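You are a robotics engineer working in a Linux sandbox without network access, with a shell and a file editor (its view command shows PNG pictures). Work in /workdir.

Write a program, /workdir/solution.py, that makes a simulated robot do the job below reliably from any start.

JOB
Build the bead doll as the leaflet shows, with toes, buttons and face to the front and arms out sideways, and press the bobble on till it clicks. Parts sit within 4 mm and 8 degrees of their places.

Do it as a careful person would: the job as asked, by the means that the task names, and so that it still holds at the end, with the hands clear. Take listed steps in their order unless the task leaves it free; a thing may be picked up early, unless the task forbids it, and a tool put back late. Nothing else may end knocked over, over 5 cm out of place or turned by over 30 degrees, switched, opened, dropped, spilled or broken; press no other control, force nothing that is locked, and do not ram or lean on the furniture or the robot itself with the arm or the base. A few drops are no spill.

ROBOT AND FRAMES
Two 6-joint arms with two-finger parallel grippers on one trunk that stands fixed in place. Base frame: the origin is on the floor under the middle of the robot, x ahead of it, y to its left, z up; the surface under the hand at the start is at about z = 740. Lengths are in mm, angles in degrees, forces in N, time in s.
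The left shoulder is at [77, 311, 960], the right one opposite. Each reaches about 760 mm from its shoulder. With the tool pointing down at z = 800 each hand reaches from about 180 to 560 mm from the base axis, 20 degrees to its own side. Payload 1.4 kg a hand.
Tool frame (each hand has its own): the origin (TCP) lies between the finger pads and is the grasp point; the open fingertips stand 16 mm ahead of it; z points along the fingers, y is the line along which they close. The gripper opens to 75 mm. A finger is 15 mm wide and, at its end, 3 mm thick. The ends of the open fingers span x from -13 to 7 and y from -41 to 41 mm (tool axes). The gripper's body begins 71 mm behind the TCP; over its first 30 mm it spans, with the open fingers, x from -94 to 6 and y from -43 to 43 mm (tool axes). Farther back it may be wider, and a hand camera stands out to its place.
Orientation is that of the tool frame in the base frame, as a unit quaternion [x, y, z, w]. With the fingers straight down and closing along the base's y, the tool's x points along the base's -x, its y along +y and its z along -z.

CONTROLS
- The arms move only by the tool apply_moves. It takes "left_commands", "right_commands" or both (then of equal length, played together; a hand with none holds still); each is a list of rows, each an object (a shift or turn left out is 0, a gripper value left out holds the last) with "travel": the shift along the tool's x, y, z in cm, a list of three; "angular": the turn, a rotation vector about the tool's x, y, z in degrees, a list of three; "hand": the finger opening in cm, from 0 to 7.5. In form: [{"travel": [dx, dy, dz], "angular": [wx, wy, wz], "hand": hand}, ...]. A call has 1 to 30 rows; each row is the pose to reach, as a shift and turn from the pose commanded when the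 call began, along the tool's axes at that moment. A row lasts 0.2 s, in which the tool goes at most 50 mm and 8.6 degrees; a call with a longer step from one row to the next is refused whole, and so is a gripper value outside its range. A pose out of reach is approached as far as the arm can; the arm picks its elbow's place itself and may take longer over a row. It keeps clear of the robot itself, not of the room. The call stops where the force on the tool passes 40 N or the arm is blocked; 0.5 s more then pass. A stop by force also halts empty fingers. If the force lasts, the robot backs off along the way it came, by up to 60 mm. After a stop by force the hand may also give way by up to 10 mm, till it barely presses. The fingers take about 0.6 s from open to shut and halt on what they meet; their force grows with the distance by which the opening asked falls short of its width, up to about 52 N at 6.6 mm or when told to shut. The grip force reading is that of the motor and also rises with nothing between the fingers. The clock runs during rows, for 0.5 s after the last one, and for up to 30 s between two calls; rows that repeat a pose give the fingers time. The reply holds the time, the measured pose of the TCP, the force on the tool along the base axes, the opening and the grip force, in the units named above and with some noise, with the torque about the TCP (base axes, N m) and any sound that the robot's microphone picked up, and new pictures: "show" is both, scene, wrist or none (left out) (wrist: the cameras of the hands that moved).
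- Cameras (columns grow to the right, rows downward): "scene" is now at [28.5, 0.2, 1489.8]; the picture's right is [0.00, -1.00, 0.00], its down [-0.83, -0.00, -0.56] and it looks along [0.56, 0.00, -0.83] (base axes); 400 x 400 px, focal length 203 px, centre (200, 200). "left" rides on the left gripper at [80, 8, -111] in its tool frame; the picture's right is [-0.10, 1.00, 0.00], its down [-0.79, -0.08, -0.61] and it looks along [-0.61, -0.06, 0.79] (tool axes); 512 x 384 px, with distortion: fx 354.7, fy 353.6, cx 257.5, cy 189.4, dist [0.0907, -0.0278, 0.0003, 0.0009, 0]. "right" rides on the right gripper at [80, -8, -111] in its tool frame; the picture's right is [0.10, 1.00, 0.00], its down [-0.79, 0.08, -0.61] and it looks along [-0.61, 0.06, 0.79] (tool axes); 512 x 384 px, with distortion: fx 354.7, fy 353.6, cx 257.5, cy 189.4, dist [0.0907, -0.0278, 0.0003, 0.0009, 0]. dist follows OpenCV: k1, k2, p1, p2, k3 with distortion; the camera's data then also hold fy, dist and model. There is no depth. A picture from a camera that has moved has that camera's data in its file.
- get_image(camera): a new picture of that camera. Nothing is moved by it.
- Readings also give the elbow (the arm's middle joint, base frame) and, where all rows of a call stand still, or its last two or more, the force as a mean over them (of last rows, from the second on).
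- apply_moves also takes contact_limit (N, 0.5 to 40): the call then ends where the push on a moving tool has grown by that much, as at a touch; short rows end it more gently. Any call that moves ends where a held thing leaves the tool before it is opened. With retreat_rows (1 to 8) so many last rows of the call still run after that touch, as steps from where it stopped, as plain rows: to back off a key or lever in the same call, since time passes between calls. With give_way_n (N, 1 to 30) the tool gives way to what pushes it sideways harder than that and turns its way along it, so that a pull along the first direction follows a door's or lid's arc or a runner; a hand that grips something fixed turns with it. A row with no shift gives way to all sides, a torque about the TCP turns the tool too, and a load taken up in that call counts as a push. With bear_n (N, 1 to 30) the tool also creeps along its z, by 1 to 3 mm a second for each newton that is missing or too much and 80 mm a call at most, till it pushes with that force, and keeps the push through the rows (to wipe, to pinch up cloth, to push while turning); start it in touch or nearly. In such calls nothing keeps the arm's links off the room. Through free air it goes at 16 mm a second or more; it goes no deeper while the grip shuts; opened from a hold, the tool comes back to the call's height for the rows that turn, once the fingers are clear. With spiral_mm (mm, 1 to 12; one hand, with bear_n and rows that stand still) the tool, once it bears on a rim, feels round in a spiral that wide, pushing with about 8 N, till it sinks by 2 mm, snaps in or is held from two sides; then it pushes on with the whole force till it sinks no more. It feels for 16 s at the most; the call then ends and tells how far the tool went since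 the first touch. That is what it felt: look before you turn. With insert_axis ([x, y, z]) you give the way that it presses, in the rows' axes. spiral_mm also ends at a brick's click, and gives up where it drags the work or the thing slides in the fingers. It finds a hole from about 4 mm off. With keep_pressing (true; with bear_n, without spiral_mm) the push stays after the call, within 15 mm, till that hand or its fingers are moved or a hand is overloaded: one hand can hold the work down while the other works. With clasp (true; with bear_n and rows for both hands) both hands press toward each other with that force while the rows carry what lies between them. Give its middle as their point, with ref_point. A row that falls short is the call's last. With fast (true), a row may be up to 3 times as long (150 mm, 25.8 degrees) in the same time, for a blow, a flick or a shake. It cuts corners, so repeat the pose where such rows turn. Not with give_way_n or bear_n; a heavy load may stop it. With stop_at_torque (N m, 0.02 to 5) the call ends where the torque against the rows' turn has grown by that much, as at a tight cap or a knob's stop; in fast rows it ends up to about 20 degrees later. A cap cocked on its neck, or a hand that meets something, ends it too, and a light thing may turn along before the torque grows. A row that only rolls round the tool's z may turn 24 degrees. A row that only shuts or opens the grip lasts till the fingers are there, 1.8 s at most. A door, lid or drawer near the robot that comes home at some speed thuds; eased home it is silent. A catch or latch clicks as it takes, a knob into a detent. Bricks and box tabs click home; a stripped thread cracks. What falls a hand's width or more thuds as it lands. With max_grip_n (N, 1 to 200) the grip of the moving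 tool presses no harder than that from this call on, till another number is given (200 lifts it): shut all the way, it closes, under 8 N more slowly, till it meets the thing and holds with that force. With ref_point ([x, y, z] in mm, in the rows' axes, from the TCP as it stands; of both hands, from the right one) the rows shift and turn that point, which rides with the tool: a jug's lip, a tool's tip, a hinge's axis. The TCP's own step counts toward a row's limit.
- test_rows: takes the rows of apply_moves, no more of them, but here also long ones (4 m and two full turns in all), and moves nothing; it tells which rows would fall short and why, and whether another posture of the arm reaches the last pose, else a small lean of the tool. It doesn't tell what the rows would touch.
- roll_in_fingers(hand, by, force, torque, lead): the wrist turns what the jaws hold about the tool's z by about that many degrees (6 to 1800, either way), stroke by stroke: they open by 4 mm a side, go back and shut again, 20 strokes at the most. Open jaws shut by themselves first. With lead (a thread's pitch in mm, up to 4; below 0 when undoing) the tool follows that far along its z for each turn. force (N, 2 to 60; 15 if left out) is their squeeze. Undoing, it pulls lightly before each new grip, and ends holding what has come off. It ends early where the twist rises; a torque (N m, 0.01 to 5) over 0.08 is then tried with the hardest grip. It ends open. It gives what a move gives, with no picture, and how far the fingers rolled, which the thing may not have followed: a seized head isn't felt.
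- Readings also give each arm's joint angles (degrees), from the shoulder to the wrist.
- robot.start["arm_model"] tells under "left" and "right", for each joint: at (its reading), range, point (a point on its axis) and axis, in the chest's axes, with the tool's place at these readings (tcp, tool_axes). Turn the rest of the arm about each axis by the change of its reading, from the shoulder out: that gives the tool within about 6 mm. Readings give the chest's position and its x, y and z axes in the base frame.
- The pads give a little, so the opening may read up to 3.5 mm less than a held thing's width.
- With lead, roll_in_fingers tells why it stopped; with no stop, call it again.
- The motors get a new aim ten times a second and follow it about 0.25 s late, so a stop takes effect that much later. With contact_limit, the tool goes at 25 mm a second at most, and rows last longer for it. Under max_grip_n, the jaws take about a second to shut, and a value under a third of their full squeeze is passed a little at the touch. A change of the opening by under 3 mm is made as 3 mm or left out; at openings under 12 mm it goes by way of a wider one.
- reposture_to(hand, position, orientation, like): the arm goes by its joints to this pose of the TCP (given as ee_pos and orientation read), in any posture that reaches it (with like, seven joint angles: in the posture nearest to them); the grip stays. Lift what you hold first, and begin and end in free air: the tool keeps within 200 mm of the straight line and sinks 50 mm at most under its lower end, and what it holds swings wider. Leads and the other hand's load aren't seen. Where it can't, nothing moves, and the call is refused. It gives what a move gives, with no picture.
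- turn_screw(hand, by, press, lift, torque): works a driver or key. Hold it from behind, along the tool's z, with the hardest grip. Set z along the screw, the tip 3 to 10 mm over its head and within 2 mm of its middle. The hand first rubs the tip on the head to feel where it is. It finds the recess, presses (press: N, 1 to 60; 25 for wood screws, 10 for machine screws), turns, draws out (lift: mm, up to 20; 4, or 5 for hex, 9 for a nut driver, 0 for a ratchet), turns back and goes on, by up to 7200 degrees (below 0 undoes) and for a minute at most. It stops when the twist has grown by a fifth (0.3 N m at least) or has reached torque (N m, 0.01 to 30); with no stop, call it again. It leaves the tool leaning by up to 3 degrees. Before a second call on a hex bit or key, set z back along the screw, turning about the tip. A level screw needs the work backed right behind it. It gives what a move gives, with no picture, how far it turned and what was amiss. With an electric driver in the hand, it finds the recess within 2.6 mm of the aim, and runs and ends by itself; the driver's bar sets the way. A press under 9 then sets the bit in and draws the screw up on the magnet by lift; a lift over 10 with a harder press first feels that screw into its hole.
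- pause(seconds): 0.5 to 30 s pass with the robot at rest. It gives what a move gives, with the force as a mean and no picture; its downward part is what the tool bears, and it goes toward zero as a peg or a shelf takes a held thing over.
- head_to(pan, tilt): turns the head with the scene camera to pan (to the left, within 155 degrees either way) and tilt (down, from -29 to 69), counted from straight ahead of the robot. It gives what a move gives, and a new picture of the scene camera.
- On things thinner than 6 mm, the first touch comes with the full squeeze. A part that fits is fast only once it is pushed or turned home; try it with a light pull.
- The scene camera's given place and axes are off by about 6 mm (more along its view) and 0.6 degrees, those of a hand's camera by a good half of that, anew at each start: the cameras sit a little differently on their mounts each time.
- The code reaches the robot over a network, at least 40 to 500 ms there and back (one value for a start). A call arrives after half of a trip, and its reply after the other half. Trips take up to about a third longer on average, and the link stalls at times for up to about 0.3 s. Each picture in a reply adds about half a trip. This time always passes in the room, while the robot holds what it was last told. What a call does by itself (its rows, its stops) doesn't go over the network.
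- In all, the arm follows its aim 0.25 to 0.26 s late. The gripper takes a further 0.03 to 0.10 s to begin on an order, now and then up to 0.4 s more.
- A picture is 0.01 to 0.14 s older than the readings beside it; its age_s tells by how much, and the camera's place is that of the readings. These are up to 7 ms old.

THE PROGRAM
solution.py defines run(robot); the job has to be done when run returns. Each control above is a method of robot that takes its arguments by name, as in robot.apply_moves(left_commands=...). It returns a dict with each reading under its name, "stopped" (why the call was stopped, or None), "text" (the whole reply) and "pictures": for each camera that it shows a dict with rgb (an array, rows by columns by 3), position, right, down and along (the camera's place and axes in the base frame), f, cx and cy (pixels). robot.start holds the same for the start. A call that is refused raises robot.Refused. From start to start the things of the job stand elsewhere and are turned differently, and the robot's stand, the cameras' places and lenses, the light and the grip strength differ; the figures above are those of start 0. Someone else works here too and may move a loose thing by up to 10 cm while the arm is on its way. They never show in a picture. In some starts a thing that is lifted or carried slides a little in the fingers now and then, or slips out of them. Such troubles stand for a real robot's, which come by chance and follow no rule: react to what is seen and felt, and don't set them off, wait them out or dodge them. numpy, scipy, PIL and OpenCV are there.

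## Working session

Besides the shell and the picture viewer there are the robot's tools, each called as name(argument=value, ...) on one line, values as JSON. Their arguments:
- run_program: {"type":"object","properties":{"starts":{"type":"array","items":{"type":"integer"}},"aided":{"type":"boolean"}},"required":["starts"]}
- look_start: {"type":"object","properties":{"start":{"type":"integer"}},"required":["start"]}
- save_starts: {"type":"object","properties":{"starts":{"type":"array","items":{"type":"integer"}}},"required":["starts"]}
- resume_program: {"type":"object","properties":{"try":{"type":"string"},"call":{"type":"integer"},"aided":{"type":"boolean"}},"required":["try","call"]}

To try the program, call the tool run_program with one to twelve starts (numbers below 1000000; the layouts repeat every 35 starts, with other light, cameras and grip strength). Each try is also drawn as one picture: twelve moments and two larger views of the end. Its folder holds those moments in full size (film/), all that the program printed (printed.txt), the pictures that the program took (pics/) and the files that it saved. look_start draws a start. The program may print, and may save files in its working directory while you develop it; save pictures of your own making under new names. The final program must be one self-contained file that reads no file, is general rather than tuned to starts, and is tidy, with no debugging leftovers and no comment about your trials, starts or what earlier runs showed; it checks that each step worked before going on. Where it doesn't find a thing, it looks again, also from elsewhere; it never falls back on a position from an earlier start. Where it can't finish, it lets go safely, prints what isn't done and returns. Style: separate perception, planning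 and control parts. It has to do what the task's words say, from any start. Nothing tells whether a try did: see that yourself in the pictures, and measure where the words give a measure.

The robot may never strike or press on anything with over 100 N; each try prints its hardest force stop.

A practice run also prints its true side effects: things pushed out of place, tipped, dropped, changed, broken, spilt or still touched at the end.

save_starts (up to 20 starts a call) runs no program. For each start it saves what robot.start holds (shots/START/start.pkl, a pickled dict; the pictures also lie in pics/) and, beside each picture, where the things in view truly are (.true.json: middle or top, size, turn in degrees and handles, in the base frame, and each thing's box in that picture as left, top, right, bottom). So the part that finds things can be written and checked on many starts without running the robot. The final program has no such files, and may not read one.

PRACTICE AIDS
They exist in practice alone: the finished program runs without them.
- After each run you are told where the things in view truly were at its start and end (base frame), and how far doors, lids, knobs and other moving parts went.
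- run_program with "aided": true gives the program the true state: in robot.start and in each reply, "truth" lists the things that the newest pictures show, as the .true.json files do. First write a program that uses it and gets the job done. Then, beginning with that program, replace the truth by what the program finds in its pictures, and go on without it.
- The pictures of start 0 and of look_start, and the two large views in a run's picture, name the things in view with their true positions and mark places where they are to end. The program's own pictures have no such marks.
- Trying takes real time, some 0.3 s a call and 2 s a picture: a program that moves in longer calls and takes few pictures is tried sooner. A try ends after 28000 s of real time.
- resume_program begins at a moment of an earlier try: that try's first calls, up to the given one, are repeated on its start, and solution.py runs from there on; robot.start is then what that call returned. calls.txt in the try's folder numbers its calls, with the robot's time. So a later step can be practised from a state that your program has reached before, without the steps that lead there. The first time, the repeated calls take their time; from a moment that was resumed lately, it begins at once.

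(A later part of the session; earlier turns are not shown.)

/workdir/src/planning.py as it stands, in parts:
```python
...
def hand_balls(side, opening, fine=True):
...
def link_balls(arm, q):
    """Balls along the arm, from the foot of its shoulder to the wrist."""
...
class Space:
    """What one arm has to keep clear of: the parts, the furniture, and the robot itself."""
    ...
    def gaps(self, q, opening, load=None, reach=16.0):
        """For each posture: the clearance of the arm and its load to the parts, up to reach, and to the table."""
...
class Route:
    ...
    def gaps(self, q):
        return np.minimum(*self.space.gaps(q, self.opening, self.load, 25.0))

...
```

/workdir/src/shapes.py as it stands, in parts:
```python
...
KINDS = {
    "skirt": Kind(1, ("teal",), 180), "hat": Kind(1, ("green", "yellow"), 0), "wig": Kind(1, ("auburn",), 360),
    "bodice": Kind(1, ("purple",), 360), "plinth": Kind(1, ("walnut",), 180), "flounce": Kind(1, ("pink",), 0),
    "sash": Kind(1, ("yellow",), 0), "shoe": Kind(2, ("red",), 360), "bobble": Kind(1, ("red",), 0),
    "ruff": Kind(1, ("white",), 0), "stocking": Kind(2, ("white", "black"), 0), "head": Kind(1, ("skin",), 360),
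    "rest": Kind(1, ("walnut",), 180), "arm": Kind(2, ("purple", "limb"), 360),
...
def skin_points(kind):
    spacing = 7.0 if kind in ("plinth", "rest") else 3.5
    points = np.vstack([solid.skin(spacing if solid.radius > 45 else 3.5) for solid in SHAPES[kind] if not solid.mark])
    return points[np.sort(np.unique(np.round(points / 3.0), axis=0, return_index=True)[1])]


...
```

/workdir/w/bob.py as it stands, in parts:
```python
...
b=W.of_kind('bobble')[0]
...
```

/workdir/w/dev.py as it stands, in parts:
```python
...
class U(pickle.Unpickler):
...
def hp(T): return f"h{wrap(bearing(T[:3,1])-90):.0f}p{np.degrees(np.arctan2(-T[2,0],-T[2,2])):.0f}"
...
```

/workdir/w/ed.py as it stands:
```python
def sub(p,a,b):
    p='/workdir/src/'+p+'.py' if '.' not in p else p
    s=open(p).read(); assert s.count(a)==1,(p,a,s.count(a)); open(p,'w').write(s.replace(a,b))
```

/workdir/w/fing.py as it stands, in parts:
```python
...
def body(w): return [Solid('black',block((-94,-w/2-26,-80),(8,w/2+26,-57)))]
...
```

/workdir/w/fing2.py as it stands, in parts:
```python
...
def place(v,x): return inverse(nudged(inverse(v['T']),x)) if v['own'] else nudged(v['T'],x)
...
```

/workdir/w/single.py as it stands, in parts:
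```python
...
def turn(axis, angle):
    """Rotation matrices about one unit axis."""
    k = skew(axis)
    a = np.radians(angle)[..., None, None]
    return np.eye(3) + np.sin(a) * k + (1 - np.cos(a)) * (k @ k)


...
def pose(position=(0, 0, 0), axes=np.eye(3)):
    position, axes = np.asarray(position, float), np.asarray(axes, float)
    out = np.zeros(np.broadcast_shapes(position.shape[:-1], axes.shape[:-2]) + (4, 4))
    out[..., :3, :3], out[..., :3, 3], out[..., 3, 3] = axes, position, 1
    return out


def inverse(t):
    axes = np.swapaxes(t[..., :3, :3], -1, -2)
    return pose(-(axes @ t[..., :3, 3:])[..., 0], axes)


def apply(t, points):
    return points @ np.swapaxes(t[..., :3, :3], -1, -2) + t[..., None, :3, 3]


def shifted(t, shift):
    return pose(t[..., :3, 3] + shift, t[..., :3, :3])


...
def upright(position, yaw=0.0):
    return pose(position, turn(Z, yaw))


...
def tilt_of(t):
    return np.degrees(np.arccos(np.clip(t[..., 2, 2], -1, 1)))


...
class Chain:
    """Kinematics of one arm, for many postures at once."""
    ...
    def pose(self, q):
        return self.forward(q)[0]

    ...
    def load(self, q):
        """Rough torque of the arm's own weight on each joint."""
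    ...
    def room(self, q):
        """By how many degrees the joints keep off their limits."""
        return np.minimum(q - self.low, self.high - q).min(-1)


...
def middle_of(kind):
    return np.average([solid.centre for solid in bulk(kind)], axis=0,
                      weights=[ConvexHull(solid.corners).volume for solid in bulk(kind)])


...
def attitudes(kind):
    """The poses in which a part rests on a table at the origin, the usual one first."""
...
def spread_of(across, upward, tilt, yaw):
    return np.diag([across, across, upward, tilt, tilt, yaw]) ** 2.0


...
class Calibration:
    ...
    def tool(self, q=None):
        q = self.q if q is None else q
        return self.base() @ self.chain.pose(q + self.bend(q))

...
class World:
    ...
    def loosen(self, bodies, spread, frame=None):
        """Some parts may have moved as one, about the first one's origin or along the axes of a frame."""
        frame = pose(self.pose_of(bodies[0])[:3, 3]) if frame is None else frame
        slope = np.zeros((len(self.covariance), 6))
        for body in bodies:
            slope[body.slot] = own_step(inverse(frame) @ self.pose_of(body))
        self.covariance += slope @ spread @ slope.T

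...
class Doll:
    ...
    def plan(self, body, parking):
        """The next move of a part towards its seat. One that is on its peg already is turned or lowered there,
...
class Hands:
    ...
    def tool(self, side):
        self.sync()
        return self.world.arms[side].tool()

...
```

```bash
cd /workdir; cat > w/tr2.py <<'E'
import sys,pickle,numpy as np
f=open(sys.argv[1]+'/replies.pkl','rb'); kind=sys.argv[2]; a=int(sys.argv[3]); b=int(sys.argv[4]); last=None
while True:
    try: n,name,r=pickle.load(f)
    except EOFError: break
    if not a<=n<=b: continue
    for th in r.get('truth') or []:
        if kind in str(th.get('name')):
            s=str((th['centre'],th['yaw'],th['tilt']))
            if s!=last: print(n,s,[k for k in (r.get('pictures') or {})],th.get('box'))
            last=s
print('last',n)
E
python w/tr2.py runs/038_start195 head 1100 3000 | tail -20;  grep -n -A12 "slipped" runs/038_start195/log.txt | cut -c1-200 | head -40; sed -n 1140,1160p runs/038_start195/moves.txt | cut -c1-200; echo; python w/tr2.py runs/038_start182 plinth 0 3000 | awk '{print $1,$2,$3,$4,$5,$6}' | head -60
```

```text
1100 ([242.0, 179.0, 756.0], 166.0, 0) [] None
1147 ([245.0, 178.0, 757.0], 166.0, 0) [] None
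1149 ([245.0, 178.0, 767.0], 167.0, 0) [] None
1150 ([247.0, 178.0, 781.0], 167.0, 1) [] None
1151 ([245.0, 178.0, 791.0], 167.0, 1) [] None
1153 ([145.0, 248.0, 758.0], -172.0, 98) [] None
1154 ([146.0, 243.0, 758.0], -165.0, 80) [] None
last 1431
483:[1154] trouble  the head has slipped out of the fingers
484-[1154] search  {'head': 1} [array([276.7, 196.5, 755.9])]
485-[1157]    look left plin.50 MISS head
486-[1159]    look left plin.81 rest.72 MISS head
487-[1162]    look right  MISS head
488-[1165]    look left plin.65 MISS head
489-[1167]    look left  MISS head
490-[1169]    look left skir.63 hat.77 plin.70 flou.92 shoe.52 shoe.53 stoc.93 stoc.65 rest.82 MISS head
491-[1173]    look right wig.84 MISS head
492-[1177]    look left wig.88 rest.63 MISS head
493-[1179]    look left skir.81 hat.88 plin.60 flou.81 sash.51 shoe.62 stoc.90 stoc.79 rest.73 arm.36 MISS head
494-[1181]    look left skir.69 bodi.78 plin.65 flou.81 sash.51 shoe.51 shoe.70 bobb.95 stoc.89 stoc.62 rest.75 arm.60 MISS head
495-[1183]    look left skir.54 hat.90 wig.91 bodi.70 plin.72 flou.83 shoe.53 stoc.81 stoc.85 rest.78 arm.62 MISS head
1140 apply_moves left 3 {} [240.7, 192.8, 780.6] [0.8, -0.2, -0.9] 50.0 0.0 None {"left joints allow a turn about the tool's z of": [10.0, -220.0]}
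1141 apply_moves left 6 {} [243.0, 192.1, 770.6] [-0.4, -0.4, 0.6] 50.0 0.0 None {"left joints allow a turn about the tool's z of": [10.0, -220.0]}
1142 apply_moves left 6 {} [244.0, 192.9, 759.7] [0.1, -0.4, 0.7] 50.0 0.0 None {"left joints allow a turn about the tool's z of": [10.0, -230.0]}
1143 apply_moves left 3 {} [242.6, 192.3, 759.8] [-0.2, 0.1, 0.2] 50.0 0.1 None {"left joints allow a turn about the tool's z of": [10.0, -230.0]}
1144 apply_moves left 3 {} [240.3, 192.9, 760.5] [0.2, -0.3, -0.8] 50.0 0.0 None {"left joints allow a turn about the tool's z of": [10.0, -220.0]}
1145 apply_moves left 3 {} [242.6, 193.2, 759.8] [-0.3, 0.6, 0.4] 50.0 0.1 None {"left joints allow a turn about the tool's z of": [10.0, -220.0]}
1146 apply_moves left 1 {'show': 'wrist'} [242.6, 193.2, 759.8] [0.5, 0.2, -1.2] 50.0 0.0 None {'left_mean force': [0.05, -0.02, -0.28], 'right_mean force': [0.4, -0.17, -0.02], "left joints allow a t
1147 apply_moves left 3 {'max_grip_n': 30.0} [242.6, 193.1, 759.8] [-0.7, -0.8, 0.1] 38.5 25.9 None {'left_mean force': [-0.28, 0.0, -0.02], 'right_mean force': [-0.06, -0.13, 0.02], "left joints allo
1148 apply_moves left 1 {'show': 'wrist'} [242.6, 192.9, 759.8] [0.1, 1.0, -0.9] 38.5 26.7 None {'left_mean force': [-0.07, 0.4, -0.09], 'right_mean force': [0.16, -0.05, -0.02], "left joints allow a 
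1149 apply_moves left 6 {} [242.5, 193.0, 770.6] [0.5, 0.3, -0.4] 38.5 26.4 None {"left joints allow a turn about the tool's z of": [10.0, -230.0]}
1150 apply_moves left 7 {} [243.9, 192.8, 784.1] [-0.1, -0.1, -0.5] 38.5 26.1 None {"left joints allow a turn about the tool's z of": [10.0, -220.0]}
1151 apply_moves left 6 {} [242.5, 192.5, 794.9] [0.5, 0.7, -0.6] 38.5 26.1 None {"left joints allow a turn about the tool's z of": [10.0, -220.0]}
1152 apply_moves left 1 {'show': 'wrist'} [242.5, 192.5, 794.8] [0.3, 0.1, -0.2] 38.5 25.4 None {'left_mean force': [-0.18, 0.9, -0.27], 'right_mean force': [0.27, -0.11, 0.1], "left joints allow a tu
1153 apply_moves left 30 {} [281.7, 199.8, 857.9] [-1.8, 0.5, -0.5] 8.9 0.0 stopped in row 9 (left hand): the held thing left the tool; the commanded pose is now the measured one {"left joints allow a
1154 reposture_to left 0 {'hand': 'left', 'position': [281.7, 199.8, 857.9], 'orientation': [0.625, 0.749, -0.216, 0.049], 'like': [16.2, 9.0, 0.0, 124.2, 51.9, 64.9, -64.6]} [282.1, 200.0, 857.9] [0.
1155 apply_moves left 6 {} [265.4, 280.7, 800.8] [1.2, -0.4, -0.4] 0.0 40.4 None {"left joints allow a turn about the tool's z of": [20.0, -230.0]}
1156 apply_moves left 3 {} [266.9, 280.3, 800.8] [-0.7, 0.3, -0.1] 74.7 0.0 None {'left_mean force': [0.44, 0.21, -0.13], 'right_mean force': [-0.06, -0.1, 0.12], "left joints allow a turn about the t
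1157 apply_moves left 1 {'show': 'wrist'} [266.9, 280.3, 800.8] [0.9, -0.1, 1.0] 74.7 0.0 None {'left_mean force': [0.31, 0.16, -0.46], 'right_mean force': [0.09, -0.06, 0.38], "left joints allow a tu
1158 apply_moves left 19 {} [211.1, 195.2, 822.2] [-0.5, 0.4, 0.8] 74.7 0.1 None {"left joints allow a turn about the tool's z of": [30.0, -30.0]}
1159 apply_moves left 1 {'show': 'wrist'} [212.2, 194.5, 822.2] [0.2, -0.1, -0.8] 74.7 0.1 None {'left_mean force': [0.46, 0.1, 0.41], 'right_mean force': [0.16, -0.19, 0.26], "left joints allow a tur
1160 apply_moves left 14 {} [229.4, 469.8, 1027.8] [-1.0, -0.4, -1.4] 74.7 0.0 None {"left joints allow a turn about the tool's z of": [100.0, -150.0]}

1 ([463.0, 126.0, 783.0], -54.0, 0)
646 ([463.0, 127.0, 784.0], -54.0, 2)
648 ([462.0, 129.0, 786.0], -53.0, 4)
649 ([464.0, 132.0, 788.0], -51.0, 6)
650 ([464.0, 136.0, 792.0], -49.0, 11)
651 ([468.0, 128.0, 783.0], -47.0, 0)
last 1196    
```

```bash
cd /workdir; awk -F'[][]' '$2>=560 && $2<=700' runs/038_start182/log.txt | cut -c1-230; sed -n 636,654p runs/038_start182/moves.txt | cut -c1-130
```

```text
[561]    look right skir.86 bodi.87 head.79 
[561] entered bodice est [456.8 121.2 974.9] y-54.0 t0.5 | true [463. 126. 974.] y-54 t1 | w29.2 inhand [18.4 -0.2 28.2] [ 0.7 -0.1 -7.2]
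[579]    look left bodi.53 flou.93 sash.69 bobb.94 rest.87 
[580] lowered bodice est [457.4 121.7 874.1] y-53.5 t0.5 | true [463. 126. 873.] y-54 t1 | plinth est [457.4 121.7] y-53.7 true [463.0, 126.0] y-54 t0 | w29.2 inhand [18.8 -0.2 27.8]
[587]    look left skir.57 bodi.58 bobb.96 
[587] released bodice est [457.2 121.8 871.3] y-54.0 t0.5 | true [464. 126. 871.] y-54 t0 | plinth est [457.5 121.6] y-53.7 true [463.0, 126.0] y-54 t0
[589]    look left skir.70 hat.54 bodi.75 flou.85 sash.80 arm.85 
[589] checked bodice est [457.3 121.4 871. ] y-53.3 t0.4 | true [464. 126. 871.] y-54 t0 | plinth est [457.7 121.5] y-53.7 true [463.0, 126.0] y-54 t0 True
[589] ===== arm cpu 107 wall 1235 pics 127 mem 358
[592]    look right skir.85 wig.83 plin.59 shoe.48 stoc.95 head.64 rest.66 arm.68 
[592] ===== arm cpu 108 wall 1244 pics 128 mem 358
[592] ===== arm cpu 119 wall 1263 pics 128 mem 358
[592] plan arm est [ 362.9 -113.5  749.4] y-122.9 t95.4 | true [379.0, -120.0, 748.0] y-98 t95 | left w14.8 h-101p38>h-95p105 cost 10.9 drop 0.0 to [ 425.8  -31.8 1042.6] taker w8.4 h102p65
[595]    look left  
[598]    look left arm.69 
[603]    look left arm.59 
[608]    look left arm.46 
[615] before closing arm est [ 362.9 -113.4  749.5] y-123.3 t95.7 | true [379.0, -120.0, 748.0] y-98 t95
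[617]    look left arm.46 
[617] closed arm est [ 362.5 -113.7  749.7] y-127.5 t95.8 | true [379.0, -120.0, 748.0] y-98 t95 | w14.7 inhand [ 0.4  7.5 12.2]
[617] plan arm est [ 362.5 -113.7  749.7] y-127.5 t95.8 | true [379.0, -120.0, 748.0] y-98 t95 | w14.7 inhand [ 0.4  7.5 12.2] | left w14.8 h-101p36>h67p-51 cost 9.5 drop 0.0 to [389.4  27.2 990.3] taker w8.4 h103p76
[621]    look left arm.68 
[621] lifted arm est [ 362.9 -114.5  784.9] y-123.2 t96.6 | true [380.0, -120.0, 784.0] y-98 t96 | w14.7 inhand [ 0.1  7.6 12.1]
[621] plan arm est [ 362.9 -114.5  784.9] y-123.2 t96.6 | true [380.0, -120.0, 784.0] y-98 t96 | w14.7 inhand [ 0.1  7.6 12.1] | left w14.8 h-101p36>h68p-55 cost 9.5 drop 0.0 to [389.4  27.2 990.3] taker w8.4 h103p76
[623]    look left arm.83 
[626]    look right skir.76 arm.91 
[632]    look right skir.75 arm.88 
[639]    look right skir.76 arm.51 
[640] before closing arm est [ 394.6   24.4 1002.3] y-45.9 t3.5 | true [ 401.    29.  1002.4] y-45 t3 | w14.7 inhand [-0.6  7.5 13.6]
[642]    look right skir.75 arm.81 
[642] closed arm est [ 394.7   24.3 1002.4] y-45.8 t3.4 | true [ 401.    29.  1002.4] y-45 t3 | w6.9 inhand [-24.9   7.6  20.5]
[653]    look right skir.89 arm.71 
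[653] handed over arm est [ 394.9   24.1 1003.2] y-45.4 t3.9 | true [ 401.    30.  1003.4] y-45 t4 | w6.9 inhand [-24.8   7.5  19.9]
[653] plan arm est [ 394.9   24.1 1003.2] y-45.4 t3.9 | true [ 401.    30.  1003.4] y-45 t4 | w6.9 inhand [-24.8   7.5  19.9] | right w8.4 h105p75>h97p71 cost 2.8 drop 0.0 to [473.5  99.6 890.6]
[655]    look right skir.55 bodi.50 flou.89 sash.79 arm.70 
[655] hover arm est [468.4  97.  923.2] y-53.4 t1.3 | true [476.9 102.8 923.4] y-53 t2 | plinth est [457.6 121.6] y-53.7 true [468.0, 128.0] y-47 t0 | w6.9 inhand [-24.8   7.5  19.7]
[658]    look left skir.58 bodi.73 plin.93 flou.84 sash.64 shoe.44 bobb.37 stoc.80 stoc.52 arm.84 
[661]    look right bodi.63 flou.92 sash.71 arm.62 
[662]    look left skir.55 bodi.72 plin.95 flou.87 sash.62 shoe.39 shoe.39 stoc.82 stoc.50 arm.78 arm.57 
[665] aligned arm est [451.9  95.6 907. ] y-103.8 t0.3 | true [469.3 100.5 910.4] y-85 t1 | plinth est [457.8 122.1] y-53.2 true [468.0, 128.0] y-47 t0 | w6.8 inhand [-24.4   7.3  19.8]
[669]    look left skir.57 bodi.64 plin.95 flou.86 sash.58 shoe.52 shoe.43 stoc.83 stoc.63 arm.75 arm.60 
[669] entered arm est [451.   96.4 893.3] y-103.4 t1.1 | true [459.9 102.3 894.4] y-103 t1 | w6.8 inhand [-24.3   7.3  20.2] [ -0.9  -0.1 -11.4]
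[672]    look right skir.57 bodi.61 flou.97 sash.84 arm.61 
[673] lowered arm est [450.5  95.1 891.7] y-103.8 t0.5 | true [458.9 101.3 893.4] y-103 t1 | plinth est [458.  122.3] y-53.0 true [468.0, 128.0] y-47 t0 | w6.8 inhand [-24.6   7.2  20. ]
[678]    look right skir.66 bodi.60 flou.97 sash.79 head.42 arm.75 
[678] released arm est [451.   96.7 890.3] y-103.8 t1.8 | true [460.1 101.2 890.4] y-104 t1 | plinth est [458.3 122.7] y-53.1 true [468.0, 128.0] y-47 t0
[681]    look right skir.69 bodi.74 flou.89 sash.88 arm.84 
[681] checked arm est [451.3  96.5 890.2] y-103.9 t1.6 | true [460.1 101.2 890.4] y-104 t1 | plinth est [458.5 122.8] y-53.1 true [468.0, 128.0] y-47 t0 True
[681] ===== bodice cpu 137 wall 1566 pics 148 mem 358
[685]    look left skir.67 bodi.73 flou.86 sash.81 arm.77 arm.64 
[685] checked bodice est [458.5 122.5 870.5] y-105.3 t0.7 | true [467. 127. 871.] y-105 t0 | plinth est [459.  122.8] y-53.1 true [468.0, 128.0] y-47 t0 True
[685] plan bodice est [458.5 122.5 870.5] y-105.3 t0.7 | true [467. 127. 871.] y-105 t0 | left w30.8 h-95p46>h-73p45 cost 9.9 drop 0.0 to [458.9 122.8 871.3]
[688]    look left skir.55 bodi.62 flou.86 sash.86 arm.72 
[693]    look left bodi.60 flou.89 sash.74 bobb.91 arm.68 
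[700]    look left skir.36 wig.96 bodi.61 flou.93 sash.76 bobb.96 
636 apply_moves right 6 {} [420.8, 15.6, 986.2] [-0.6, 0.8, -0.5] 25.0 0.1 None {"right joints allow a turn about the tool's z of"
637 apply_moves right 4 {} [418.3, 15.7, 991.3] [-1.9, 0.3, -1.2] 25.0 0.1 None {"right joints allow a turn about the tool's z of"
638 apply_moves right 4 {} [418.5, 15.5, 988.4] [0.1, -0.2, 0.2] 25.0 0.0 None {"right joints allow a turn about the tool's z of":
639 apply_moves right 1 {'show': 'wrist'} [418.4, 15.6, 988.5] [-0.2, 0.2, 0.3] 25.0 0.1 None {'left_mean force': [-0.34, 0.08, 2.
640 apply_moves right 3 {} [418.1, 14.7, 987.7] [0.6, 0.5, -0.7] 25.0 0.0 None {"right joints allow a turn about the tool's z of":
641 apply_moves right 3 {'max_grip_n': 30.0} [418.0, 15.2, 987.8] [-0.7, 0.5, 0.3] 6.9 28.9 None {'left_mean force': [-0.19, 0.12,
642 apply_moves right 1 {'show': 'wrist'} [418.0, 15.2, 987.9] [0.0, -1.2, 0.6] 6.9 28.5 None {'left_mean force': [-0.33, 0.37, 2.
643 apply_moves left 3 {} [398.3, 49.6, 1010.8] [-0.4, -0.1, -0.2] 30.7 0.1 None {'left_mean force': [-0.29, -0.13, 0.71], 'right_
644 apply_moves left 6 {} [395.0, 58.9, 1012.1] [-1.2, 0.7, 0.2] 30.7 0.0 None {"left joints allow a turn about the tool's z of": 
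645 apply_moves left 6 {} [392.7, 69.0, 1012.0] [1.6, -0.8, 0.4] 30.7 0.1 None {"left joints allow a turn about the tool's z of": 
646 apply_moves left 6 {} [389.7, 78.3, 1012.3] [2.1, -1.4, -1.2] 30.7 0.1 None {"left joints allow a turn about the tool's z of":
647 apply_moves left 3 {} [390.1, 78.7, 1012.4] [0.7, -1.5, 0.4] 30.7 0.1 None {"left joints allow a turn about the tool's z of": 
648 apply_moves left 6 {} [387.1, 89.7, 1013.4] [-0.5, -1.2, 0.6] 30.7 0.0 None {"left joints allow a turn about the tool's z of":
649 apply_moves left 6 {} [386.2, 100.0, 1014.9] [1.5, -0.6, -0.8] 30.7 0.0 None {"left joints allow a turn about the tool's z of"
650 apply_moves left 9 {} [379.9, 119.1, 1014.3] [1.0, -1.9, 0.0] 30.7 0.1 None {"left joints allow a turn about the tool's z of":
651 apply_moves left 21 {} [232.1, 469.8, 1030.7] [-0.1, -0.5, -0.3] 30.7 0.1 None {"left joints allow a turn about the tool's z o
652 apply_moves left 3 {} [232.3, 469.6, 1030.7] [-0.2, -0.8, -0.5] 74.6 0.1 None {'left_mean force': [-0.18, -0.15, -0.55], 'righ
653 apply_moves right 1 {'show': 'wrist'} [418.2, 15.5, 988.6] [-0.5, -0.3, 0.2] 6.9 28.3 None {'left_mean force': [-0.44, -0.27, 
654 apply_moves right 8 {} [490.7, 87.4, 915.7] [0.4, -1.0, 0.5] 6.9 28.7 None {"right joints allow a turn about the tool's z of":
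```

```bash
cd /workdir; cat w/zs.py; cat w/cs.py; cat src/world.py | sed -n 1,262p
```

```text
import sys,glob,cv2,numpy as np
run,a,b=sys.argv[1],int(sys.argv[2]),int(sys.argv[3]); n=int(sys.argv[4]) if len(sys.argv)>4 else 4
ims=[cv2.imread(f) for f in sorted(glob.glob(f'/workdir/runs/{run}/z/*.png')) if a<=int(f[-8:-4])<=b]
while len(ims)%n: ims.append(ims[0]*0)
cv2.imwrite('/workdir/w/a.png',np.vstack([np.hstack(ims[i:i+n]) for i in range(0,len(ims),n)]))
import sys,glob,cv2,numpy as np
run,a,b=sys.argv[1],int(sys.argv[2]),int(sys.argv[3]); n=int(sys.argv[4]) if len(sys.argv)>4 else 6
fs=sorted((int(f.split('/')[-1].split('_')[0]),f) for f in glob.glob(f'/workdir/runs/{run}/pics/*.png'))
w=1500//n; ims=[]
for k,f in fs:
    if a<=k<=b:
        im=cv2.resize(cv2.imread(f),(w,w*3//4),interpolation=cv2.INTER_AREA); cv2.putText(im,f"{k}{f.split('_')[-1][0]}",(3,14),0,.5,(0,255,255)); ims.append(im)
while len(ims)%n: ims.append(ims[0]*0)
cv2.imwrite('/workdir/w/a.png',np.vstack([np.hstack(ims[i:i+n]) for i in range(0,len(ims),n)]))
from vision import *
# ---- begin
# ======================================================================================
# Perception, part 2: one Kalman filter for the errors of both arms and the poses of all parts
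# ======================================================================================
def spread_of(across, upward, tilt, yaw):
    return np.diag([across, across, upward, tilt, tilt, yaw]) ** 2.0


def own_step(place):
    """The step of a pose along its own axes, for a shift of the room and a turn of it about the origin."""
    back = place[:3, :3].T
    return np.block([[back, -np.radians(back @ skew(place[:3, 3]))], [np.zeros((3, 3)), back]])


class Body:
    """A part. Its pose is in the room's frame, or in the tool's frame while a hand holds it."""

    pegged = moved = False  # DEV

    def __init__(self, kind, slot):
        self.kind, self.slot = kind, slot
        self.place = self.holder = None
        self.mounted = self.fallen = self.aloft = self.pegged = self.moved = False
        self.width, self.lay, self.troubles = 0.0, np.eye(3), []
        self.corrections = self.empty_grips = 0
        self.forget()

    def forget(self):
        self.faced, self.examined, self.sought = self.kind not in MARKED, False, False
        self.votes, self.flipped_votes = np.zeros((2, len(YAWS)))
        self.seen_from, self.misses, self.seat, self.urgency = [], 0, None, 0.0

    @property
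    def solids(self):
        return SHAPES[self.kind] if self.faced else plain(self.kind)

    @property
    def loose(self):
        return not (self.mounted or self.holder)

    @property
    def lost(self):
        return self.loose and self.misses > 0

    @property
    def front(self):
        """The likeliest turn from the part's frame to its front."""
        if self.faced:
            return 0.0
        return YAWS[np.where((YAWS % 180 == 0) | (self.kind != "bodice"), self.votes, -np.inf).argmax()]

    @property
    def confirmed(self):
        """Seen from places far enough apart to rule out a look-alike at another height."""
        return not self.misses and len(self.seen_from) > 1 and np.ptp(self.seen_from, axis=0).max() > 40


class Calibration:
    """Where the tool and the camera of one arm truly are, given its joint readings."""

    BASE, OFFSET, SCALE, SAG, MOUNT, LOCAL = (slice(6 * k, 6 * k + 6) for k in range(6))
    SPREAD = np.array([6, 6, 6, 0.5, 0.8, 0.5, 0.6, 0.8, 0.8, 3.2, 2.4, 2.6, *[0.007] * 6,
                       0, 0.06, 0.1, 0.3, 0.5, 0.5, 2, 2, 4.5, 0.3, 0.3, 0.3, 0.07, 0.07, 0.1, 0.15, 0.15, 0.15])
    USUAL = np.array([20.0, 40.0, 70.0, 50.0, 90.0, 0.0])

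    def __init__(self, start, side, first):
        self.chain = Chain(start, side)
        data = start["pictures"][side]
        axes = rotation(rotation_vector(np.c_[data["right"], data["down"], data["along"]]))
        self.nominal_mount = inverse(self.chain.tool) @ pose(data["position"], axes)
        self.values = np.zeros(len(self.SPREAD))
        self.values[4] = -1.0
        self.slot = slice(first, first + len(self.SPREAD))
        self.q, self.opening = self.chain.home, start[side + "_width"]

    @classmethod
    def covariance(cls):
        """An offset of the wrist's pitch turns the hand about the fingertips more than it shifts them."""
        factor = np.diag(cls.SPREAD)
        factor[0, 9] = 4.0 * cls.SPREAD[9]
        return factor @ factor.T

    def bend(self, q):
        v = self.values
        return v[self.OFFSET] + v[self.SCALE] * (q - self.USUAL) + v[self.SAG] * self.chain.load(q) + v[self.LOCAL]

    def base(self):
        pivot = pose(self.chain.base)
        return nudged(pivot, self.values[self.BASE]) @ inverse(pivot)

    def mount(self):
        return nudged(self.nominal_mount, self.values[self.MOUNT])

    def tool(self, q=None):
        q = self.q if q is None else q
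        return self.base() @ self.chain.pose(q + self.bend(q))

    def camera(self):
        return self.tool() @ self.mount()

    def posture(self, tools):
        """The joint readings at which the tool truly has these poses, and their room to the joints' limits."""
        q, room = self.chain.solve(inverse(self.base()) @ tools)
        near = np.minimum(room, self.chain.room(q) + 10) > 0
        q[near] -= self.bend(q[near] - self.bend(q[near]))
        return q, np.minimum(room, self.chain.room(q))

    def twists(self, camera):
        """How the tool, or the camera, moves in the room with each value: shift at the origin, and turn."""
        def about(points, axes):
            return np.hstack([np.radians(np.cross(points, axes)), axes]).T

        def free(frame):
            axes = frame[:3, :3].T
            return np.hstack([np.hstack([axes, np.zeros((3, 3))]).T, about(frame[:3, 3], axes)])

        base = self.base()
        _, points, axes = self.chain.forward(self.q + self.bend(self.q))
        joints = about(apply(base, points), axes @ base[:3, :3].T)
        return np.hstack([free(base @ pose(self.chain.base)), joints, joints * (self.q - self.USUAL),
                          joints * self.chain.load(self.q), free(self.camera()) * camera, joints])


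class World:
    FLOOR = np.diag([0.1, 0.1, 0.1, 0.4, 0.4, 0.4]) ** 2

    def __init__(self, start):
        size = len(Calibration.SPREAD)
        self.arms = {side: Calibration(start, side, k * size) for k, side in enumerate(SIDES)}
        self.covariance = np.kron(np.eye(2), Calibration.covariance())
        self.bodies = []

    def of_kind(self, kind):
        return [body for body in self.bodies if body.kind == kind]

    def held_by(self, side):
        return next((body for body in self.bodies if body.holder == side), None)

    def pose_of(self, body):
        return body.place if body.holder is None else self.arms[body.holder].tool() @ body.place

    def add(self, kind, place, spread):
        size = len(self.covariance)
        self.covariance = np.pad(self.covariance, (0, 6))
        self.bodies.append(Body(kind, slice(size, size + 6)))
        self.put(self.bodies[-1], place, spread)
        return self.bodies[-1]

    def put(self, body, place, spread, holder=None):
        """Forget what was known of a part's pose. The spread is along the room's axes."""
        body.place, body.holder = place, holder
        self.covariance[body.slot] = self.covariance[:, body.slot] = 0
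        self.loosen([body], spread)

    def remove(self, body):
        self.bodies.remove(body)
        keep = np.delete(np.arange(len(self.covariance)), body.slot)
        self.covariance = self.covariance[np.ix_(keep, keep)]
        for number, other in enumerate(self.bodies[::-1]):
            other.slot = slice(len(keep) - 6 * number - 6, len(keep) - 6 * number)

    def loosen(self, bodies, spread, frame=None):
        """Some parts may have moved as one, about the first one's origin or along the axes of a frame."""
        frame = pose(self.pose_of(bodies[0])[:3, 3]) if frame is None else frame
        slope = np.zeros((len(self.covariance), 6))
        for body in bodies:
            slope[body.slot] = own_step(inverse(frame) @ self.pose_of(body))
        self.covariance += slope @ spread @ slope.T

    def transfer(self, body, holder):
        """A hand takes a part, or lets it go, without moving it."""
        arm, place = self.arms[holder or body.holder], self.pose_of(body)
        change = np.eye(len(self.covariance))
        change[body.slot, arm.slot] = (-1 if holder else 1) * own_step(place) @ arm.twists(False)
        self.covariance = change @ self.covariance @ change.T
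        body.place, body.holder = inverse(arm.tool()) @ place if holder else place, holder

    def constrain(self, misfit, bodies, tolerances):
        """Take in that a function of these parts' poses is zero, within the tolerances."""
        now, slope = misfit(*[body.place for body in bodies]), np.zeros((len(tolerances), len(self.covariance)))
        for body in bodies:
            for column, step in enumerate(np.eye(6) * 0.01, body.slot.start):
                places = [nudged(other.place, step) if other is body else other.place for other in bodies]
                slope[:, column] = (misfit(*places) - now) / 0.01
        gain = np.linalg.solve(slope @ self.covariance @ slope.T + np.diag(tolerances) ** 2, slope @ self.covariance).T
        self.correct(-gain @ now)
        self.covariance -= gain @ (slope @ self.covariance)

    def correct(self, change):
        for arm in self.arms.values():
            arm.values += change[arm.slot]
        for body in self.bodies:
            body.place = nudged(body.place, change[body.slot])

    def reframe(self, body, relative):
        """Move a part by a pose in its own frame, and keep what is known of its errors."""
        change = np.eye(len(self.covariance))
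        change[body.slot, body.slot] = own_step(relative)
        body.place, self.covariance = body.place @ relative, change @ self.covariance @ change.T

    def spin(self, body, angle, doubt):
        """Turn a part's frame about its axis, to where its front has been found."""
        self.reframe(body, upright((0, 0, 0), angle))
        last = body.slot.stop - 1
        self.covariance[last] = self.covariance[:, last] = 0
        self.covariance[last, last] = doubt ** 2

    def move_arm(self, side, q, opening):
        """The arm is at a new posture: the part of its error that no model explains has changed a little."""
        arm = self.arms[side]
        kept = np.exp(-(np.linalg.norm(q - arm.q) / 35) ** 1.3)
        local = np.arange(len(self.covariance))[arm.slot][arm.LOCAL]
        arm.values[arm.LOCAL] *= kept
        self.covariance[local] *= kept
        self.covariance[:, local] *= kept
        self.covariance[local, local] += (1 - kept ** 2) * arm.SPREAD[arm.LOCAL] ** 2
        arm.q, arm.opening = q, opening

    def slope(self, side, place, holder=None, slot=None):
        """How a pose seen by a camera changes with the state, as a step along its own axes."""
        to_own = own_step(place)
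        slope = np.zeros((6, len(self.covariance)))
        slope[:, self.arms[side].slot] -= to_own @ self.arms[side].twists(True)
        if holder is not None:
            slope[:, self.arms[holder].slot] += to_own @ self.arms[holder].twists(False)
        if slot is not None:
            slope[:, slot] += np.eye(6)
        return slope

    def expect(self, side, body):
        """A part's pose in a camera's frame, and its slope. A body of None stands for that hand's fingers."""
        if body is None:
            place, slope = self.arms[side].tool(), self.slope(side, self.arms[side].tool(), side)
        else:
            place, slope = self.pose_of(body), self.slope(side, self.pose_of(body), body.holder, body.slot)
        return inverse(self.arms[side].camera()) @ place, slope

    def spread_seen(self, side, body):
        place, slope = self.expect(side, body)
        return place, slope @ self.covariance @ slope.T + self.FLOOR

    def surprise(self, side, body, fit):
        """Squared Mahalanobis distance between a fit and what was expected."""
        place, spread = self.spread_seen(side, body)
        step = step_between(place, fit.place)
        return step @ np.linalg.solve(np.eye(6) + fit.information @ spread, fit.information @ step)

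    def absorb(self, side, body, fit):
        """Update the state with a fit, relinearising once."""
        soften = np.linalg.inv(np.eye(6) + fit.information @ self.FLOOR)
        information, pull = soften @ fit.information, soften @ fit.pull
        done = np.zeros(len(self.covariance))
        for _ in range(2):
            place, slope = self.expect(side, body)
            shared = self.covariance @ slope.T
            gain = shared @ np.linalg.inv(information @ slope @ shared + np.eye(6))
            change = gain @ (pull + information @ (step_between(place, fit.linearised) + slope @ done)) - done
            done += change
            self.correct(change)
        self.covariance -= gain @ (information @ slope @ self.covariance)
        self.covariance = (self.covariance + self.covariance.T) / 2
```

```bash
cd /workdir; cat > w/sw.py <<'E'
import sys; sys.path.insert(0,'/workdir/w'); sys.path.insert(0,'/workdir/src')
import dev; from dev import *
class RR: pass
dev.R=RR()
import glob
B=U(open(sorted(glob.glob('/workdir/runs/038_start182/state_592*'))[0],'rb')).load()
W=B.world
f=open('/workdir/runs/038_start182/replies.pkl','rb')
while True:
    n,name,r=pickle.load(f)
    if n>651: break
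    if n>=643:
        q=np.array(r['left_joint angles'])[Chain.JOINTS]; sp=Space(W,'left'); h=hand_balls('left',31)
        g=sp.tree.query(apply(W.arms['left'].tool(q),h[:,:3]))[0]-h[:,3]
        l,rad=link_balls(W.arms['left'],q); gl=sp.tree.query(l)[0]-rad
        print(n,g.min().round(1),h[g.argmin()],gl.min().round(1))
E
export OMP_NUM_THREADS=1 OPENBLAS_NUM_THREADS=1; python w/sw.py
grep -l "slipped out" runs/03*/log.txt | while read f; do d=$(dirname $f); grep "slipped out" $f | head -1 | while read a b c k rest; do n=${a//[\[\]]/}; echo "== $d $k $n"; python w/tr2.py $d $k $((n-4)) $((n+40)) | cut -c1-60| head -7; sed -n "$((n-1))p" $d/moves.txt | cut -c1-120; done; done
```

```text
== runs/030_start0 head 792
791 apply_moves left 18 {} [441.1, 115.0, 853.8] [-1.9, 1.2, -1.2] 6.2 0.1 stopped in row 5 (left hand): the held thing 
== runs/030_start14 head 797
796 apply_moves left 24 {} [502.9, 188.9, 838.6] [2.5, -0.9, 0.2] 0.0 0.1 stopped in row 6 (left hand): the held thing l
== runs/030_start33 flounce 397
396 apply_moves right 25 {} [428.9, 147.8, 952.0] [-0.1, -0.1, -0.8] 0.0 0.8 stopped in row 7 (right hand): the held thi
== runs/036_start171 bodice 513
509 ([412.0, -67.0, 781.0], -93.0, 0) [] None
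510 ([410.0, -67.0, 792.0], -93.0, 0) [] None
512 ([468.0, -177.0, 755.0], 60.0, 90) [] None
last 653
512 apply_moves left 18 {} [444.2, -13.7, 990.0] [-0.2, -0.3, -0.9] 0.0 35.0 stopped in row 9 (left hand): the held thin
== runs/038_start184 sash 482
478 ([497.0, 268.0, 768.0], -88.0, 1) [] None
479 ([497.0, 267.0, 781.0], -88.0, 1) [] None
481 ([478.0, 129.0, 744.0], -110.0, 0) [] None
499 ([479.0, 129.0, 745.0], -101.0, 1) [] None
501 ([477.0, 130.0, 753.0], -101.0, 1) [] None
502 ([480.0, 128.0, 756.0], -101.0, 1) [] None
503 ([479.0, 129.0, 768.0], -101.0, 1) [] None
481 apply_moves left 21 {} [454.7, 110.2, 1013.0] [-0.5, 0.3, -2.2] 0.0 33.2 stopped in row 13 (left hand): the held thi
== runs/038_start195 head 1154
1150 ([247.0, 178.0, 781.0], 167.0, 1) [] None
1151 ([245.0, 178.0, 791.0], 167.0, 1) [] None
1153 ([145.0, 248.0, 758.0], -172.0, 98) [] None
1154 ([146.0, 243.0, 758.0], -165.0, 80) [] None
last 1431
1153 apply_moves left 30 {} [281.7, 199.8, 857.9] [-1.8, 0.5, -0.5] 8.9 0.0 stopped in row 9 (left hand): the held thing
== runs/038_start200 hat 1136
1132 ([566.0, -65.0, 773.0], 59.0, 1) [] None
1133 ([565.0, -64.0, 780.0], 59.0, 1) [] None
1134 ([565.0, -64.0, 781.0], 59.0, 1) ['left'] None
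1135 ([567.0, -66.0, 748.0], 58.0, 0) [] None
1167 ([565.0, -64.0, 756.0], 58.0, 1) [] None
1168 ([567.0, -65.0, 758.0], 58.0, 0) [] None
1169 ([566.0, -64.0, 770.0], 58.0, 0) [] None
1135 apply_moves left 18 {} [563.3, -30.3, 900.4] [2.3, -0.6, -0.1] 0.0 29.0 stopped in row 5 (left hand): the held thin
== runs/038_start206 head 908
904 ([325.0, -4.0, 788.0], -55.0, 0) [] None
905 ([328.0, -7.0, 791.0], -55.0, 1) [] None
907 ([356.0, 33.0, 758.0], -139.0, 76) [] None
933 ([356.0, 33.0, 759.0], -139.0, 76) ['left'] None
934 ([357.0, 32.0, 771.0], -140.0, 76) [] None
935 ([356.0, 33.0, 782.0], -140.0, 76) [] None
936 ([355.0, 34.0, 792.0], -140.0, 76) [] None
907 apply_moves left 17 {} [387.5, 39.3, 954.8] [-1.2, 0.1, -1.3] 6.9 0.1 stopped in row 8 (left hand): the held thing lTraceback (most recent call last):
  File "/workdir/w/sw.py", line 2, in <module>
    import dev; from dev import *
    ^^^^^^^^^^
  File "/workdir/w/dev.py", line 5, in <module>
    from tr import true_pose
  File "/workdir/w/tr.py", line 2, in <module>
    R=pickle.load(open(sys.argv[1]+'/replies.pkl','rb')); kind=sys.argv[2]; a=int(sys.argv[3]); b=int(sys.argv[4])
                       ~~~~~~~~^^^
IndexError: list index out of range
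Traceback (most recent call last):
  File "/workdir/w/tr2.py", line 2, in <module>
    f=open(sys.argv[1]+'/replies.pkl','rb'); kind=sys.argv[2]; a=int(sys.argv[3]); b=int(sys.argv[4]); last=None
FileNotFoundError: [Errno 2] No such file or directory: 'runs/030_start0/replies.pkl'
Traceback (most recent call last):
  File "/workdir/w/tr2.py", line 2, in <module>
    f=open(sys.argv[1]+'/replies.pkl','rb'); kind=sys.argv[2]; a=int(sys.argv[3]); b=int(sys.argv[4]); last=None
FileNotFoundError: [Errno 2] No such file or directory: 'runs/030_start14/replies.pkl'
Traceback (most recent call last):
  File "/workdir/w/tr2.py", line 2, in <module>
    f=open(sys.argv[1]+'/replies.pkl','rb'); kind=sys.argv[2]; a=int(sys.argv[3]); b=int(sys.argv[4]); last=None
FileNotFoundError: [Errno 2] No such file or directory: 'runs/030_start33/replies.pkl'
```

```bash
cd /workdir; cat > w/tr.py <<'E'
import sys; sys.path.insert(0,'/workdir/src')
from shapes import *
def true_pose(t):
    n=t['name']; k='rest' if n=='arm rest' else n.split()[-1]
    if k not in KINDS or 'size' not in t: return None,None
    if t['tilt']>12: return k,None
    p=skin_points(k); mid=(p.min(0)+p.max(0))/2
    return k,upright(t['centre'],t['yaw'])@pose(-mid)
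E
export OMP_NUM_THREADS=1 OPENBLAS_NUM_THREADS=1; python w/sw.py; cat w/fin.py; cat w/ed.py; cat w/fake.py | head -80
```

```text
643 -2.7 [-88.   34.5 -77.   13. ] 73.2
644 6.5 [-88.   34.5 -77.   13. ] 82.8
645 13.5 [-71.9  34.  -57.5   1.6] 91.0
646 20.4 [-63.   36.4 -45.8   1.6] 100.5
647 20.4 [-63.   36.4 -45.8   1.6] 100.9
648 27.5 [-63.   36.4 -45.8   1.6] 112.0
649 34.1 [-63.   36.4 -45.8   1.6] 121.2
650 48.9 [-45.3  29.5 -28.4   1.6] 139.1
651 319.4 [ -6.  -18.4  15.7   0.8] 139.1
import sys,re,glob
for run in sys.argv[1:]:
  for d in sorted(glob.glob(f'/workdir/runs/{run}*')):
    L=open(d+'/log.txt').read().split('\n')
    k=max([i for i,l in enumerate(L) if '=====' in l and ('None' in l or 'bobble' in l)] or [0]); out=[]
    k=[i for i,l in enumerate(L) if '===== None' in l]; k=k[0] if k else len(L)-25
    for l in L[k:]:
        m=re.search(r'checked (\w+) est .*? y(-?[\d.]+) t.*?true .*? y(-?\d+) t(\d+).*?plinth est .*? y(-?[\d.]+) true .* y(-?\d+)',l)
        if m and m[1] not in('hat','bobble'):
            w=lambda a:(a+90)%180-90
            out.append(f"{m[1][:4]} {w(float(m[2])-float(m[5])):.0f}/{w(float(m[3])-float(m[6])):.0f}"+(f"t{m[4]}" if int(m[4])>1 else '')+('' if l.rstrip().endswith('True') else '?'))
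    tr=[re.sub(r'\s*trouble\s+(the )?',' ',l)[:42] for l in L if '] trouble' in l]
    print(d.split('/')[-1],'; '.join(out),'|',len(tr),' '.join(tr[:6]))
def sub(p,a,b):
    p='/workdir/src/'+p+'.py' if '.' not in p else p
    s=open(p).read(); assert s.count(a)==1,(p,a,s.count(a)); open(p,'w').write(s.replace(a,b))
"""Dry run of the job logic: perfect arms, no pictures."""
import sys; sys.path.insert(0,'/workdir/w')
import dev
from plan import setup,hp
from job import *
import hands as H, control, time, traceback, pickle
class Rob:
    class Refused(Exception): pass
def send(s,postures,opening=None,**o):
    s.calls=getattr(s,'calls',0)+1
    if opening is not None:
        s.opening=opening
        if opening==0: s.opening=Fake.width-1
    return ''
def follow(s,way,stride=40.,opening=None,**o):
    s.q=s.aim=np.array(way[-1]); return send(s,way,opening)
def resync(s): s.aim=s.q.copy()
control.Arm.resynchronise=resync; control.Arm.send=send; control.Arm.follow=follow
class S:
    def __init__(s,W,side): s.fits={b:None for b in W.bodies}; s.camera=W.arms[side].camera()
def look(s,side,*a,**k): s.sync(); s.looks=getattr(s,'looks',0)+1; return S(s.world,side)
H.Hands.look=look
oldv=H.Hands.view
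def view(s,*a,**k):
    r=oldv(s,*a,**k)
    if r is None: Fake.log.append('noview')
    return r
H.Hands.view=view

def press(s,*a): s.heard+='snap'
control.Arm.press=press
oldf=Builder.fetch
class Fake(Builder):
    def fetch(s,body,grasp): Fake.width=grasp.width; return oldf(s,body,grasp)
    def note(s,word,body=None,*more):
        if word=='plan' and more[0]:
            m=more[0]; g=m.grasp
            if body.holder and (body.aloft): Fake.log.append(f"{body.kind[:4]}:{g.side[0].upper()}{'l'*int(g.width<9)}"+(f"={m.taker.side[0].upper()}{'l'*int(m.taker.width<9)}({m.cost:.0f})" if m.taker else '' if m.stop.peg else '*'))
        elif word=='plan': Fake.log.append(body.kind+':NONE')
        elif word=='trouble': Fake.log.append('!'+str(more[0]))
        if VERB: print(word,body and body.kind,more if word!='plan' else '')
VERB=False
def make(n):
    W,park=setup(n); R=Rob(); R.start=pickle.load(open(f'/workdir/shots/{n}/start.pkl','rb')); B=Fake(R)
    B.world=B.hands.world=B.scene.world=W
    for o in SIDES: B.arms[o].q=B.arms[o].aim=B.hands.parking[o].copy()
    for b in W.bodies: b.examined=True
    B.hands.sync(); B.doll=Doll(W); B.MOST_TROUBLES=2; B.MOST_SEARCHES=0; return B
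if __name__=='__main__':
  for n in map(int,sys.argv[1:]):
    B=make(n); t0=time.time(); Fake.log=[]
    B.build(); B.finish()
    print(n,f't{time.time()-t0:.0f} looks {B.hands.looks}',' '.join(l for l in Fake.log if len(l.split(':')[-1])>1 or l[:3]=='arm'),B.doll.undone(),flush=True)
```

```bash
cd /workdir; cp -r src src_038; grep -n -B1 -A22 "^def attitudes" src/shapes.py; grep -n "ROLLS" src/*.py | head; grep -n -A3 '"bobble"' src/shapes.py
```

```text
181-@lru_cache(None)
182:def attitudes(kind):
183-    """The poses in which a part rests on a table at the origin, the usual one first."""
184-    found = [pose(Z * POST, turn(Y, 2.0)) if kind == "arm" else pose()]
185-    if kind in ("plinth", "rest", "bobble"):
186-        return found
187-    planes = ConvexHull(np.vstack([solid.corners for solid in SHAPES[kind] if not solid.mark])).equations
188-    heights = -(planes[:, :3] @ middle_of(kind) + planes[:, 3])
189-    feet = middle_of(kind) + heights[:, None] * planes[:, :3]
190-    stable = (feet @ planes[:, :3].T + planes[:, 3]).max(1) < 0.1
191-    for plane in planes[stable][np.argsort(heights[stable])]:
192-        ups = np.array([place[2, :3] for place in found])
193-        if kind in SHAPED:
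194-            apart = np.arccos(np.clip(ups @ -plane[:3], -1, 1))
195-        else:
196-            apart = np.abs(np.arccos(ups[:, 2]) - np.arccos(np.clip(-plane[2], -1, 1)))
197-        if apart.min() > 0.75 and -plane[3] < 50:
198-            axes = Rotation.align_vectors([Z], [-plane[:3]])[0].as_matrix()
199-            found.append(pose(-plane[3] * Z - axes @ middle_of(kind) * [1, 1, 0], axes))
200-    return found[:2] if kind == "stocking" else found
201-
202-
203-@lru_cache(None)
204-def skin_points(kind):
src/job.py:82:        centre, votes = pose(middle_of(body.kind)), np.zeros(len(ROLLS))
src/job.py:85:            facing = -ROLLS[votes.argmax(), :, 2] if facing is None else facing
src/job.py:90:            self.world.reframe(body, centre @ pose(axes=body.place[:3, :3].T @ ROLLS[votes.argmax()]) @ inverse(centre))
src/scene.py:213:        places = pose(middle, self.view[:3, :3] @ ROLLS)
src/shapes.py:159:ROLLS = np.vstack([turn(Z, YAWS[::2]) @ turn(Y, tilt) for tilt in np.arange(44.0, 181.0, 8.0)])
133:        "bobble": [Solid("red", ball(9.7, (0, 0, 8.5), -0.875, 0.995, 32, 13)), hole(0.1, 3.9)],
134-    }
135-
136-
--
145:    "sash": Kind(1, ("yellow",), 0), "shoe": Kind(2, ("red",), 360), "bobble": Kind(1, ("red",), 0),
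146-    "ruff": Kind(1, ("white",), 0), "stocking": Kind(2, ("white", "black"), 0), "head": Kind(1, ("skin",), 360),
147-    "rest": Kind(1, ("walnut",), 180), "arm": Kind(2, ("purple", "limb"), 360),
148-}
--
185:    if kind in ("plinth", "rest", "bobble"):
186-        return found
187-    planes = ConvexHull(np.vstack([solid.corners for solid in SHAPES[kind] if not solid.mark])).equations
188-    heights = -(planes[:, :3] @ middle_of(kind) + planes[:, 3])
```

```bash
cd /workdir; cat > w/e1.py <<'E'
from ed import sub
sub('doll','''            ways += [(shifted(way, Z), 2.0) for way in attitudes("arm")[1:3]]
        else:
''','''            ways += [(shifted(way, Z), 2.0) for way in attitudes("arm")[1:3]]
        elif body.kind == "bobble" and body.fallen:
            rolled = pose(Z * 10.2, turn(Y, np.array([60.0, 90.0, 120.0]))) @ pose(-middle_of("bobble"))
            ways = [(np.eye(4), 0.0)] + [(way, 2.0) for way in rolled]
        else:
''')
sub('planning','''    @staticmethod
    def between(points''','''    def hand_gap(self, tools, opening):
        """The least clearance of the hand to the parts, over all these poses."""
        hand = hand_balls(self.side, opening)
        return (self.tree.query(apply(tools, hand[:, :3]), distance_upper_bound=80)[0] - hand[:, 3]).min()

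    @staticmethod
    def between(points''')
sub('planning','''        for k in np.argsort(places[:, 2, 3] / 25 - np.minimum(room, 22))[:25]:
            ways = [Space(self.world, grasp.side, [self.body], other[k]).gaps(own[k][None], grasp.width + self.SLACK)
                    for grasp, own, other in ((a, q[1], q[2]), (b, q[3], q[0])) if room[k] > 8]
            if ways and np.min(ways) > 7:
                return places[k]
''','''        stroke = pose(np.linspace(0, -self.STAND_OFF, 5)[:, None] * Z)
        for k in np.argsort(places[:, 2, 3] / 25 - np.minimum(room, 22))[:25]:
            if room[k] > 8 and all(self.journey.spaces[SIDES.index(grasp.side)].hand_gap(
                    places[k] @ grasp.grip @ stroke, grasp.width + self.SLACK) > 22 for grasp in (a, b)):
                ways = [Space(self.world, grasp.side, [self.body], rival[k]).gaps(own[[k]], grasp.width + self.SLACK)
                        for grasp, own, rival in ((a, q[1], q[2]), (b, q[3], q[0]))]
                if np.min(ways) > 7:
                    return places[k]
''')
sub('doll','self.world.loosen(self.parts, spread_of(0.8, 0.02, 0.02, 0.3))','self.world.loosen(self.parts, spread_of(0.8, 0.02, 0.02, 0.6))')
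E
cd w; python e1.py; cd ..; export OMP_NUM_THREADS=1 OPENBLAS_NUM_THREADS=1; cat >> w/bob.py <<'E'
t=time.time(); m=B.doll.plan(b,B.hands.parking); print(m and (m.cost,m.grasp.side,hp(b.place@m.grasp.grip),hp(m.place@m.grasp.grip),tilt_of(m.place),m.place[:3,3],m.drop),time.time()-t)
c=pose(middle_of('bobble')); mid=(b.place@c)[:3,3]
for tilt,yaw in ((180,0),(150,100),(90,0),(90,180),(60,40),(44,200),(120,270)):
    b.place=pose(mid,turn(Z,yaw)@turn(Y,tilt))@inverse(c); t=time.time()
    m=B.doll.plan(b,B.hands.parking); print(tilt,yaw,m and (round(m.cost,1),m.grasp.side,hp(b.place@m.grasp.grip),hp(m.place@m.grasp.grip),tilt_of(m.place).round(),m.place[:3,3],m.drop),round(time.time()-t,1))
E
python w/bob.py | tail -8 & python w/fake.py 7 20; wait
```

```text
7 t97 looks 224 skir:Ll arm:L* arm:Ll=R(17) arm:R arm:L []
20 t77 looks 216 skir:Ll arm:Ll=R(9) arm:R arm:L []
(np.float64(11.150518548089277), 'right', 'h53p-16', 'h60p40', np.float64(59.99999999999999), array([361.1, 183.2, 745.7]), np.float64(0.0)) 16.030633211135864
180 0 (np.float64(20.4), 'right', 'h-30p40', 'h-55p-20', np.float64(120.0), array([ 368.9, -146.8,  754.7]), np.float64(0.0)) 57.7
150 100 (np.float64(20.1), 'left', 'h-71p40', 'h-85p10', np.float64(120.0), array([380. , -57.9, 754.7]), np.float64(0.0)) 65.3
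90 0 (np.float64(10.6), 'right', 'h0p10', 'h60p40', np.float64(60.0), array([361.1, 183.2, 745.7]), np.float64(0.0)) 16.3
90 180 (np.float64(10.7), 'right', 'h0p30', 'h-35p-0', np.float64(60.0), array([ 371.8, -143.9,  745.7]), np.float64(0.0)) 22.4
60 40 (np.float64(2.0), 'right', 'h35p-15', 'h40p45', np.float64(0.0), array([320., 115., 740.]), np.float64(0.0)) 1.8
44 200 (np.float64(1.4), 'right', 'h20p44', 'h100p0', np.float64(0.0), array([ 365., -140.,  740.]), np.float64(0.0)) 1.3
120 270 (np.float64(11.4), 'right', 'h85p20', 'h-60p-40', np.float64(60.0), array([383.9, -56.8, 745.7]), np.float64(0.0)) 19.6
```

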